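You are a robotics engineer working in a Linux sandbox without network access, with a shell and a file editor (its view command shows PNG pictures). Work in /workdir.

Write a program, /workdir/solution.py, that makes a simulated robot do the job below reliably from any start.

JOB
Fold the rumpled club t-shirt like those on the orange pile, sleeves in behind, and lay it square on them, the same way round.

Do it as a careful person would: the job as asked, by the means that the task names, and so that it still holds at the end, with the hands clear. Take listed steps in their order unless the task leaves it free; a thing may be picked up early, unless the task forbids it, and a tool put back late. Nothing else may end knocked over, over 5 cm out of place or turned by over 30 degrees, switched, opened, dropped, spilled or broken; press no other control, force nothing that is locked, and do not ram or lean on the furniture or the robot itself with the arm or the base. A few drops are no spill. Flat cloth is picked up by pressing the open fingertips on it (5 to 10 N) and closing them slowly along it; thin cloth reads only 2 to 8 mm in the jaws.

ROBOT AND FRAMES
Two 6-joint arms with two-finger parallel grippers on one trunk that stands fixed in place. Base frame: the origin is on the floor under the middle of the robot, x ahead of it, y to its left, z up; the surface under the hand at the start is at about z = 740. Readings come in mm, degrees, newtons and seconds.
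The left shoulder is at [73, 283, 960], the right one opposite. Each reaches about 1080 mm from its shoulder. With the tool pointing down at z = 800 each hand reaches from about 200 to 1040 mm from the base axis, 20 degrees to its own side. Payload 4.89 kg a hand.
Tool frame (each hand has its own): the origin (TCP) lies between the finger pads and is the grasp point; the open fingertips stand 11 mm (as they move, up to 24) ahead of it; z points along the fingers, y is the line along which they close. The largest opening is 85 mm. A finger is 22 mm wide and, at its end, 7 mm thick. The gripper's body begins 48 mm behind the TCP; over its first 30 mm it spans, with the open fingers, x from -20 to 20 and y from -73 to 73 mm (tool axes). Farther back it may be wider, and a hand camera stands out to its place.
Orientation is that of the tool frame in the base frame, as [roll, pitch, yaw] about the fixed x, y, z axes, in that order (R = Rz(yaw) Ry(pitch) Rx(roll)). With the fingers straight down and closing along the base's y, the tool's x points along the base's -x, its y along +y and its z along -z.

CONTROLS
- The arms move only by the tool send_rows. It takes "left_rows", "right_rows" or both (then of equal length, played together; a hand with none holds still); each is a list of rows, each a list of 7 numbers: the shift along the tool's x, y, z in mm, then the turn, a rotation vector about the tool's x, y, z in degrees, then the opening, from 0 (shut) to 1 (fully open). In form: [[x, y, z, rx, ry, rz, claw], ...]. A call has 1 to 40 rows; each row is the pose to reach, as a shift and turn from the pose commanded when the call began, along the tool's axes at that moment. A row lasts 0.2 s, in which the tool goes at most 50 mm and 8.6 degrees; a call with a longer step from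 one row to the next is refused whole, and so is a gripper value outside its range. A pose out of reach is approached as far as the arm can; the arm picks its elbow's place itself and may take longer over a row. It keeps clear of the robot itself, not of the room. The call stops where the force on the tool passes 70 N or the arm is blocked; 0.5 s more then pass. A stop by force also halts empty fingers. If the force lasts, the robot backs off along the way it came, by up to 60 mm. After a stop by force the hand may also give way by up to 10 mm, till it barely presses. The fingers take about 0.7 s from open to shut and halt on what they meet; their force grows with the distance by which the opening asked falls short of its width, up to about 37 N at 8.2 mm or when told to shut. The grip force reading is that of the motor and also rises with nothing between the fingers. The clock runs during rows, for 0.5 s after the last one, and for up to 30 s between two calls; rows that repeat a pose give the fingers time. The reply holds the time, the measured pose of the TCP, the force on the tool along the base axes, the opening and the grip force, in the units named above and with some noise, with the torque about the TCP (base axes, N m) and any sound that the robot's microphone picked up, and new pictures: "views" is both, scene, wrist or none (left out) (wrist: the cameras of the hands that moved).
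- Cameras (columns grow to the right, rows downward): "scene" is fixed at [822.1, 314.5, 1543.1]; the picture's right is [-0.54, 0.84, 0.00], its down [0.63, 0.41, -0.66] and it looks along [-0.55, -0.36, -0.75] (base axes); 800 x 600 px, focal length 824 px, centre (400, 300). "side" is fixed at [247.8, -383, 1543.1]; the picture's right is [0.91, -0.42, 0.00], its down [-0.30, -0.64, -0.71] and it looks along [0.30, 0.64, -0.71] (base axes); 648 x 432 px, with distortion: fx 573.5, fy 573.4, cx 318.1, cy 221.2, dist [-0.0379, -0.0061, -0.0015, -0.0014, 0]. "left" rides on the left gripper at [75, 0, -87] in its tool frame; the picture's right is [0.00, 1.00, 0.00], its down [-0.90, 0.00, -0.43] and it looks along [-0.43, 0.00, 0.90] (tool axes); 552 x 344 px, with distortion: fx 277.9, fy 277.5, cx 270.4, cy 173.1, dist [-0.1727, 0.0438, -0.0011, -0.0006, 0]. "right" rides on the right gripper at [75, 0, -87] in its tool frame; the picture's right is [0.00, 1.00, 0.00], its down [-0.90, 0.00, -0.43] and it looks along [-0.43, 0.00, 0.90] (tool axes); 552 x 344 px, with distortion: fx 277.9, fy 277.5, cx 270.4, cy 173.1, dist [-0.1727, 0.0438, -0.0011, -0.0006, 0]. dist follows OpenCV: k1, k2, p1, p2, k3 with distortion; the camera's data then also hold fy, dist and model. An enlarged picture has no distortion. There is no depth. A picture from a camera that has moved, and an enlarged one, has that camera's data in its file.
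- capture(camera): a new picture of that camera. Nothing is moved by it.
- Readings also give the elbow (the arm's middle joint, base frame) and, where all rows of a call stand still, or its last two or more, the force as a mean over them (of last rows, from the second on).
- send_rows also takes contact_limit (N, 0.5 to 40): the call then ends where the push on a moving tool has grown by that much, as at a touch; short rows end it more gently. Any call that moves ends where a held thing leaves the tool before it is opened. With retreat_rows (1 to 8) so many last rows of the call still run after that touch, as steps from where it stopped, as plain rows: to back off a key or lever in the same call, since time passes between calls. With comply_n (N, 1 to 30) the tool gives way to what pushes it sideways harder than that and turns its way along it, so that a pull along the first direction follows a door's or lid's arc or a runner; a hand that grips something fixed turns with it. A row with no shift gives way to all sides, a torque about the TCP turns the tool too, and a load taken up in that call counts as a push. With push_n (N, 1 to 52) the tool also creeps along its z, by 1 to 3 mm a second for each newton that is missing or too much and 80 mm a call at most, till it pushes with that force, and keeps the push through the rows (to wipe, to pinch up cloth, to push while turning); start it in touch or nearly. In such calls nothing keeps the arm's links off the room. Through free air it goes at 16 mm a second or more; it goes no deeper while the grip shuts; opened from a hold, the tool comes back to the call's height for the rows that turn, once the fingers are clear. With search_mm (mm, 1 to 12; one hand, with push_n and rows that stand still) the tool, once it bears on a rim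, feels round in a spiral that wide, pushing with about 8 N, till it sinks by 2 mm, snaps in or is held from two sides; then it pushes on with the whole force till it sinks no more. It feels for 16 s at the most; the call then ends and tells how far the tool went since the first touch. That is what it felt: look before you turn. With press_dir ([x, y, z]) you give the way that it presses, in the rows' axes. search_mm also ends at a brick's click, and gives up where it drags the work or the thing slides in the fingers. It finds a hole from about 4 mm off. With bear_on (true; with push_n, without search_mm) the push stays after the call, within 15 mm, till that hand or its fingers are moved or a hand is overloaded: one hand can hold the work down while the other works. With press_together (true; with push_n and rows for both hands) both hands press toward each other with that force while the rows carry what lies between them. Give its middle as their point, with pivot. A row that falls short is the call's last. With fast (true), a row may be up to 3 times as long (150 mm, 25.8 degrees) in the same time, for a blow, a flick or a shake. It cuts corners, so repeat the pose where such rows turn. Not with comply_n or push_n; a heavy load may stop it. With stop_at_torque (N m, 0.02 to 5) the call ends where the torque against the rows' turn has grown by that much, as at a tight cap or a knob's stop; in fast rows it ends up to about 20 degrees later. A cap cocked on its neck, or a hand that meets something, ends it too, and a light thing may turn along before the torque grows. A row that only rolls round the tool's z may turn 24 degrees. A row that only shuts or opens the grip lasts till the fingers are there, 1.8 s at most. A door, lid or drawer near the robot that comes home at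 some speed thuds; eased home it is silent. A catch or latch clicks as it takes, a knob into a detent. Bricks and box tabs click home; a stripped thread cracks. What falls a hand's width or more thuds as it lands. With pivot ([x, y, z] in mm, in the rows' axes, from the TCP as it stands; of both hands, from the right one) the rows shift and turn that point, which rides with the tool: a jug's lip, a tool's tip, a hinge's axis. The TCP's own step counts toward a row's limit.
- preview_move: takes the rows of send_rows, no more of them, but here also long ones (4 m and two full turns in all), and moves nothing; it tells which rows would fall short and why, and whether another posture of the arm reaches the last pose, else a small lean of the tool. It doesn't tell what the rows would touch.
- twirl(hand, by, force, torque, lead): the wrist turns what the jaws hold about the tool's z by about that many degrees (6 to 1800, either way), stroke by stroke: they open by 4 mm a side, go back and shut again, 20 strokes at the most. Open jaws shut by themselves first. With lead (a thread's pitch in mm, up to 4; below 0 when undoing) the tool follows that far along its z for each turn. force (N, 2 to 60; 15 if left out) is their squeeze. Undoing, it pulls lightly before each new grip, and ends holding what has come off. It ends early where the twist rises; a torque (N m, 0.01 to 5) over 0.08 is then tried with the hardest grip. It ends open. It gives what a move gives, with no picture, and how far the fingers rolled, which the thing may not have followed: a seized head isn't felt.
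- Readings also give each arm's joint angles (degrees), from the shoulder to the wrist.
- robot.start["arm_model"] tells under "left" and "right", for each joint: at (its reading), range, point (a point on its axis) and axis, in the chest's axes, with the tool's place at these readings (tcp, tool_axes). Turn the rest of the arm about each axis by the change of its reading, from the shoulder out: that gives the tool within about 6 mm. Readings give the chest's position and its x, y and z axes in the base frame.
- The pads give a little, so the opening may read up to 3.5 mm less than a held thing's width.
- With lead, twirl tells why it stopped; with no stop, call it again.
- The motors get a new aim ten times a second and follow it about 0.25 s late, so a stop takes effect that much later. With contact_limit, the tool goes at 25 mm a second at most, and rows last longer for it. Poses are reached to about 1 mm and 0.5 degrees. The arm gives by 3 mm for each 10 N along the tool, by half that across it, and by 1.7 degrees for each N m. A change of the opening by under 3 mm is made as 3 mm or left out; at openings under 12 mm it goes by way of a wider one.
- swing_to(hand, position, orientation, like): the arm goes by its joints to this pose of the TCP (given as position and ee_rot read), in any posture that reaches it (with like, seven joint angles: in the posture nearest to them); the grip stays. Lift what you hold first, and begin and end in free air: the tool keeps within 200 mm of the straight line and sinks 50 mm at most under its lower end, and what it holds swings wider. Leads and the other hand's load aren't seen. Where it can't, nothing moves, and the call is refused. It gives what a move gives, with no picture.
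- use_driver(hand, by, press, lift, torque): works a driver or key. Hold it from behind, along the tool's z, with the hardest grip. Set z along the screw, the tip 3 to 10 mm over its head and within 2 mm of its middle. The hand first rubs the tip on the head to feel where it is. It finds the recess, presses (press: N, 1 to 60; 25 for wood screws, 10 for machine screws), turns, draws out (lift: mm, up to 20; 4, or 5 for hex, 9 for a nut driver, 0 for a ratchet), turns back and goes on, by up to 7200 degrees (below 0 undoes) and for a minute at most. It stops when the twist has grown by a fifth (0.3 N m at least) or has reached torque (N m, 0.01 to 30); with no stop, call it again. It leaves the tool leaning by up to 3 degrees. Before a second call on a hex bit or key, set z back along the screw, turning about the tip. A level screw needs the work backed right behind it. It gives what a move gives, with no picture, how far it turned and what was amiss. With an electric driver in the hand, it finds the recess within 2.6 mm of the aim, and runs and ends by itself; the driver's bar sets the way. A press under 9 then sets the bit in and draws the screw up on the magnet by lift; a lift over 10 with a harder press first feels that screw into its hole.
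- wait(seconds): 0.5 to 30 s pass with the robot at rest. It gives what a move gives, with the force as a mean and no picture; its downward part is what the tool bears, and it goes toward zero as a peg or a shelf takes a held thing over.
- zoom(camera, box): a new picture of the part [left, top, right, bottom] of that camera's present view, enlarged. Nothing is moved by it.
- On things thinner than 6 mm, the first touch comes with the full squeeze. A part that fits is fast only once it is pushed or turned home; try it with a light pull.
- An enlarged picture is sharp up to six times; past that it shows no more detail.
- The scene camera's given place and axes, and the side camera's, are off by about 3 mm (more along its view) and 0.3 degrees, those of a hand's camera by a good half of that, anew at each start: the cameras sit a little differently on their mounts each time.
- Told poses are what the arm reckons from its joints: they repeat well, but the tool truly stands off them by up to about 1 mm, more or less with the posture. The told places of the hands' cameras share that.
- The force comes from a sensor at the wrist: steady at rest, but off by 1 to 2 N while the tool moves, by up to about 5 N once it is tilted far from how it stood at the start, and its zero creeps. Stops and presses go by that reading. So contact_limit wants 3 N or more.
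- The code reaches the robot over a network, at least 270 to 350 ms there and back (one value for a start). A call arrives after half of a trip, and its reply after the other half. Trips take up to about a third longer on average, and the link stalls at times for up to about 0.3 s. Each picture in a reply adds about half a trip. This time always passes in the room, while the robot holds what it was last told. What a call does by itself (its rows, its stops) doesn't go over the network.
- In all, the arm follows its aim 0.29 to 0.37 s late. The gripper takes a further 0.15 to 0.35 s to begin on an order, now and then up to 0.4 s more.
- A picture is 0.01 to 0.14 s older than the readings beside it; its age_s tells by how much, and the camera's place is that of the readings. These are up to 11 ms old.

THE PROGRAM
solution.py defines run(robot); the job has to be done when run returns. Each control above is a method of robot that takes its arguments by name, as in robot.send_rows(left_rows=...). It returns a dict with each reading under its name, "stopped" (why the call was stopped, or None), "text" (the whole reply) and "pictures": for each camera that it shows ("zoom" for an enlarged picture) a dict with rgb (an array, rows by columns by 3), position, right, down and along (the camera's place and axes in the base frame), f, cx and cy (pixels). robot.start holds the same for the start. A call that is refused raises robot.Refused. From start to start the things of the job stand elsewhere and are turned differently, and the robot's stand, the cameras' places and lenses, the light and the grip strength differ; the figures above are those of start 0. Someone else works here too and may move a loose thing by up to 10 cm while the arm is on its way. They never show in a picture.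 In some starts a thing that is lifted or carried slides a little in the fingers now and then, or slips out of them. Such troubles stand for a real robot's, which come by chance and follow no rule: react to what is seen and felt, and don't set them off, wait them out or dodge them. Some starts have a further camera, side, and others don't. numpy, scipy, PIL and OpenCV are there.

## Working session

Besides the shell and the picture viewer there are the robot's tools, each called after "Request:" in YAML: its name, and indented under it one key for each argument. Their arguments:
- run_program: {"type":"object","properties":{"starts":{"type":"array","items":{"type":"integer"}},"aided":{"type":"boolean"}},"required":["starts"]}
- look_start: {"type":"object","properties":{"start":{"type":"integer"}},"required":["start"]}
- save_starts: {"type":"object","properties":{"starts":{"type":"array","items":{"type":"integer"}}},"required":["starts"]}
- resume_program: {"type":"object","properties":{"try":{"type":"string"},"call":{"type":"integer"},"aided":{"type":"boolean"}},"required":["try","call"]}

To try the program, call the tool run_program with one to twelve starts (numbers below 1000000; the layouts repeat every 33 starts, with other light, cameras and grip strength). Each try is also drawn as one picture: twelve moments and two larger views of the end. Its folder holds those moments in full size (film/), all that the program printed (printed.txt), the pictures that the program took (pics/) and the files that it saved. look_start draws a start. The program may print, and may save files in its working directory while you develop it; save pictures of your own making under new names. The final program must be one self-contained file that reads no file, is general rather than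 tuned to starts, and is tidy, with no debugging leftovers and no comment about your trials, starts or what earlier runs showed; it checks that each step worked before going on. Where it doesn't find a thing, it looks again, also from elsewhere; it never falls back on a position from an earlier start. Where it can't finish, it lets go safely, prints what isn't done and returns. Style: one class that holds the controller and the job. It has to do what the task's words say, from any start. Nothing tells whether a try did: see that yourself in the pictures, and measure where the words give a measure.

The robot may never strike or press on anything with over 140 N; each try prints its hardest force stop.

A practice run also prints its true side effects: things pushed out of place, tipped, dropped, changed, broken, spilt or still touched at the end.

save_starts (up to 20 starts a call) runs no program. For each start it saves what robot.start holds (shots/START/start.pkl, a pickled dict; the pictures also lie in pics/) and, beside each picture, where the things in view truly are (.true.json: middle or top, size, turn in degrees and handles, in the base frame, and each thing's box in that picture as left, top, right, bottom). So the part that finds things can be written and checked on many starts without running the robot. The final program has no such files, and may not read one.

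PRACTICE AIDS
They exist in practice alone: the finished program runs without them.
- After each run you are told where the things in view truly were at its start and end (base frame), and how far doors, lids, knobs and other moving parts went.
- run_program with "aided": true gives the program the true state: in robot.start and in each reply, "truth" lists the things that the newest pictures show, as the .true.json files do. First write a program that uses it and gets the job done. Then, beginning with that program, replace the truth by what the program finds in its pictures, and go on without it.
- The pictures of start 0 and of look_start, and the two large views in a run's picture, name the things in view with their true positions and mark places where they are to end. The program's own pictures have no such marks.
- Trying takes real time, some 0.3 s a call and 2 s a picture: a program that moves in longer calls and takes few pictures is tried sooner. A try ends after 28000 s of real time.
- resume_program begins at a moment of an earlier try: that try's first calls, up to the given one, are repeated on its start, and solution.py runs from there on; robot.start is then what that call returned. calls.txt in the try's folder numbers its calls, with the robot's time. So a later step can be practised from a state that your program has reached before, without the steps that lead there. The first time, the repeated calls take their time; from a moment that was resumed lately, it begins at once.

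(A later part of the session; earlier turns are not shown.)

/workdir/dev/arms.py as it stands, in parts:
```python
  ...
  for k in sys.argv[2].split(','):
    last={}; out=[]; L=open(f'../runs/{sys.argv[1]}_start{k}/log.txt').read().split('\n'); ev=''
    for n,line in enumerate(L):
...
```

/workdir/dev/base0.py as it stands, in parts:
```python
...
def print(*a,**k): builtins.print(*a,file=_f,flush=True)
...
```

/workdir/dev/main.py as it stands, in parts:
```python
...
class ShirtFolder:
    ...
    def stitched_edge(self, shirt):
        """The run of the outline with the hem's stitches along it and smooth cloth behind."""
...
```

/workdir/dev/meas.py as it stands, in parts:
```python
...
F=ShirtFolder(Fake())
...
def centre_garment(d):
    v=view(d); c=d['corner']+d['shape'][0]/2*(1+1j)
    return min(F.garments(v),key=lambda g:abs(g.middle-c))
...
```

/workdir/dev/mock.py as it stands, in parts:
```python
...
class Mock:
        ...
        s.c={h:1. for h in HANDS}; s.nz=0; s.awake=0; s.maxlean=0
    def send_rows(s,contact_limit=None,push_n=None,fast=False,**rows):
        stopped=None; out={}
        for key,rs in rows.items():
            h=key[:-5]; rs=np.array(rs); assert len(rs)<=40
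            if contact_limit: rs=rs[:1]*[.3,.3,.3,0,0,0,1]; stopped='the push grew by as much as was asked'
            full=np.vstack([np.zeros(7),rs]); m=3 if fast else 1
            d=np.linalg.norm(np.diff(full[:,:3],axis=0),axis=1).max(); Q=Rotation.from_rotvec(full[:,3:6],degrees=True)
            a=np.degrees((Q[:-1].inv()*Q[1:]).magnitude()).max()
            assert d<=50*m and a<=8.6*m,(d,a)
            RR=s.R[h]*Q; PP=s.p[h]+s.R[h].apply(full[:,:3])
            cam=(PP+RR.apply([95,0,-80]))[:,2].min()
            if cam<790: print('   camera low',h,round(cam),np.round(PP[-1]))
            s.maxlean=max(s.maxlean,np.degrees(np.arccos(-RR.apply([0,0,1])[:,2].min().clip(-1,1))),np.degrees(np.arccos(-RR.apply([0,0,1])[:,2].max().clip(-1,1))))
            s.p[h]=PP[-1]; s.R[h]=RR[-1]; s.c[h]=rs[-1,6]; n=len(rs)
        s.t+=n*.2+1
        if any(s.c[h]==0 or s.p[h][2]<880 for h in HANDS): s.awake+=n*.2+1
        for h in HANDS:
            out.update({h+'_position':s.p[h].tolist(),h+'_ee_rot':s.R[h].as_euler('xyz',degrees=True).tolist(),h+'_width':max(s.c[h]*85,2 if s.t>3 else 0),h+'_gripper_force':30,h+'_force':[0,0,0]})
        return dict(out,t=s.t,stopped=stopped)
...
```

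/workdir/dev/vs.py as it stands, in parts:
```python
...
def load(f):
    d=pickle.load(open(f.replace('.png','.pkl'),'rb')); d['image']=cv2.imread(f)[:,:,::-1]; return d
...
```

View /workdir/pics/b.png

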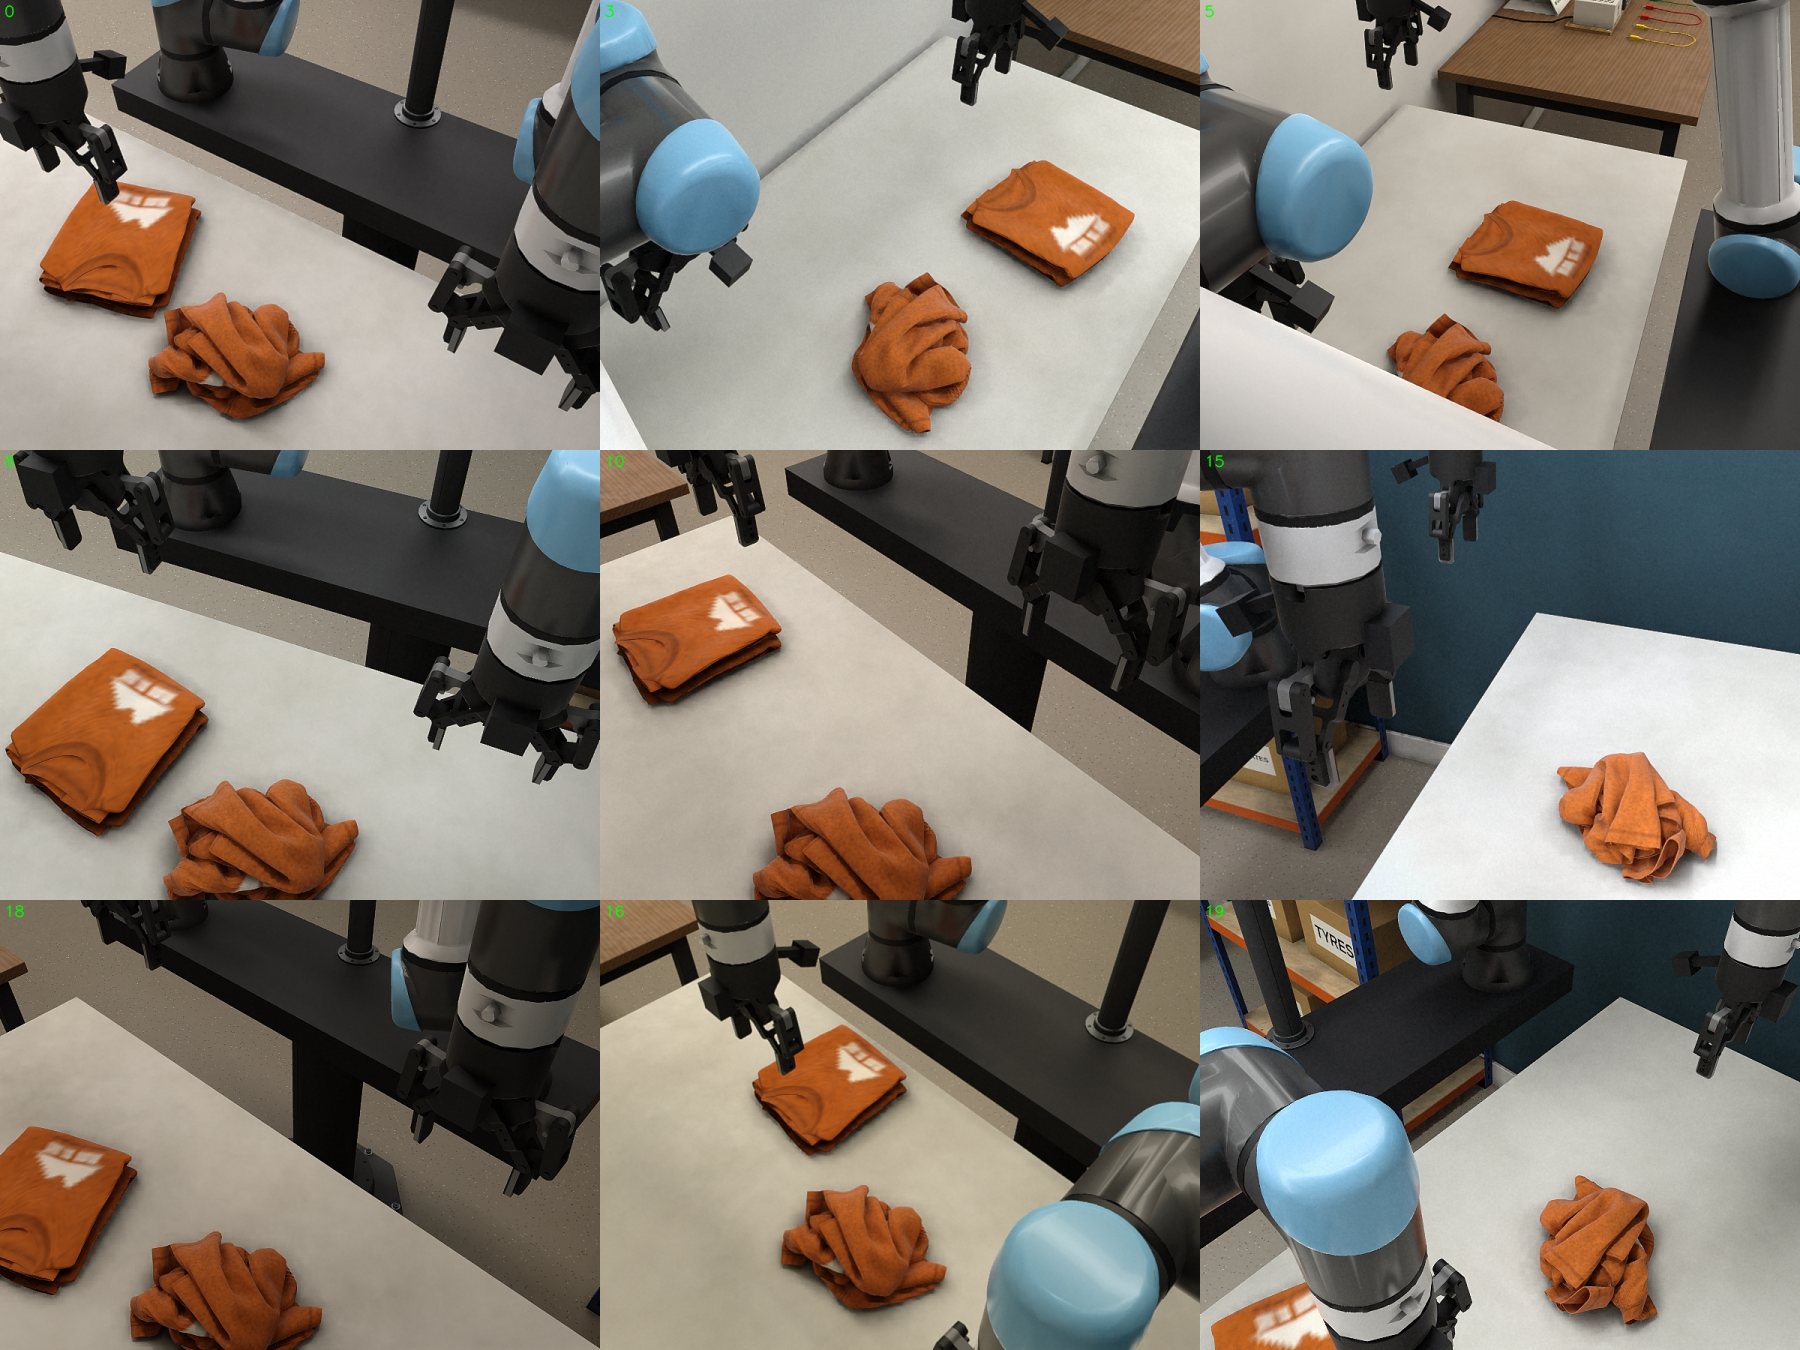

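View /workdir/runs/011_start3/film.png

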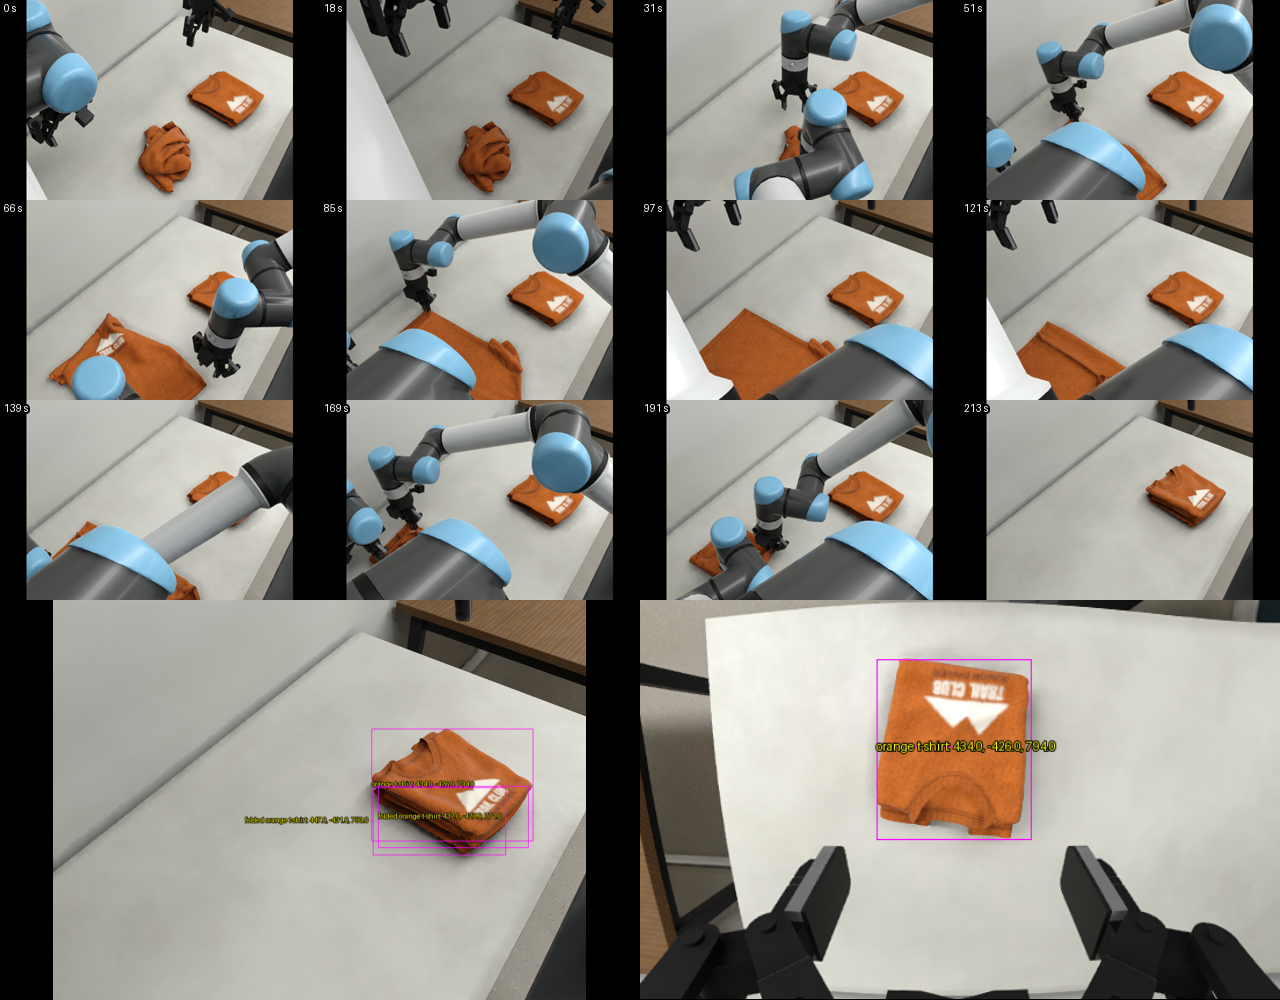

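```bash
cd /workdir/dev; cat > t5.py <<'E'
from meas import *
import re
for run in ('009','011'):
  for dd in sorted(glob.glob(f'../runs/{run}_start*')):
    log=open(dd+'/log.txt').read().split('\n')
    n=None; out=[]
    for i,l in enumerate(log):
        m=re.search(r'LOOK (\d+)',l)
        if m: n=int(m.group(1))
        if 'EVENT spread_by_hem' in l:
            d=load(f'{dd}/v{n:02d}_shirt.png'); g=centre_garment(d); r=F.stitched_edge(g)
            ch=abs(g.outline[r[0]]-g.outline[r[-1]]) if r is not None else -1
            t=next((x for x in log[i:i+9] if 'contact_limit' in x),None)
            ys=re.findall(r'[lr] \[(-?\d+), (-?\d+)',t) if t else None
            taut=int(ys[0][1])-int(ys[1][1]) if ys else None
            b=next((x for x in log[i:] if '  body' in x),'')
            out.append(f'ch{ch:.0f} arc{2*len(r) if r is not None else 0} taut{taut} '+re.sub(r'np.float64|packet.*|.*body','',b))
    print(dd[8:],' | '.join(out))
E
python3 t5.py; python3 vs.py 009 0,1,2,3,4,5,6,8,9,15,16,18 shirt 6 300 360 1; cp ../pics/a.png ../pics/b.png; python3 vs.py 011 0,1,2,3,7,8,10,11,13,15,17,18 shirt 6 300 360 1; python3 -c "
import cv2,numpy as np
cv2.imwrite('../pics/a.png',np.vstack([cv2.imread('../pics/b.png'),cv2.imread('../pics/a.png')]))"
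```

```text
009_start0 ch291 arc304 taut331  ((2.51), 471, -178)  | ch330 arc334 taut334  ((0.83), 484, 179) 
009_start1 ch310 arc316 taut333  ((0.58), 484, 180) 
009_start15 ch340 arc344 taut335  ((0.26), 483, -179) 
009_start16 ch315 arc322 taut333  ((0.76), 485, -178) 
009_start18 ch323 arc330 taut334  ((0.74), 487, -174) 
009_start2 ch307 arc312 taut334  ((0.56), 481, 178) 
009_start3 ch316 arc322 taut334  ((0.6), 480, 179) 
009_start4 ch318 arc322 taut334  ((0.76), 482, -178) 
009_start5 ch293 arc298 taut311  ((0.76), 483, -178) 
009_start6 ch318 arc322 taut333  ((0.39), 484, 180) 
009_start8 ch315 arc326 taut334  ((0.57), 485, 179) 
009_start9 ch324 arc330 taut334  ((0.79), 484, -178) 
011_start0 ch302 arc320 taut333  ((0.78), 489, 179) 
011_start1 ch303 arc308 taut332  ((0.71), 481, -179) 
011_start10 ch223 arc230 taut216  None  | ch212 arc216 taut206  None  | ch225 arc228 taut210  None  | ch227 arc230 taut215  None  | ch233 arc236 taut233  None  | ch246 arc250 taut258  None  | ch280 arc290 taut278  None  | ch300 arc312 taut289  None 
011_start11 ch318 arc324 taut335  ((0.35), 486, -179) 
011_start13 ch304 arc314 taut335  ((0.7), 483, -177) 
011_start15 ch335 arc340 taut336  ((1.52), 462, -179)  | ch344 arc348 tautNone  ((1.51), 462, -179)  | ch344 arc350 tautNone  ((1.54), 462, -180) 
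011_start17 ch309 arc314 taut325  ((0.76), 482, -178) 
011_start18 ch237 arc246 taut226  None  | ch327 arc348 taut334  None  | ch322 arc326 taut580  None  | ch341 arc358 taut334  None 
011_start2 ch292 arc310 taut333  ((0.7), 486, -179) 
011_start3 ch322 arc326 taut334  ((0.61), 483, -177) 
011_start7 ch326 arc330 taut335  ((0.73), 486, 178) 
011_start8 ch337 arc342 taut334  ((0.34), 488, 179) 
```

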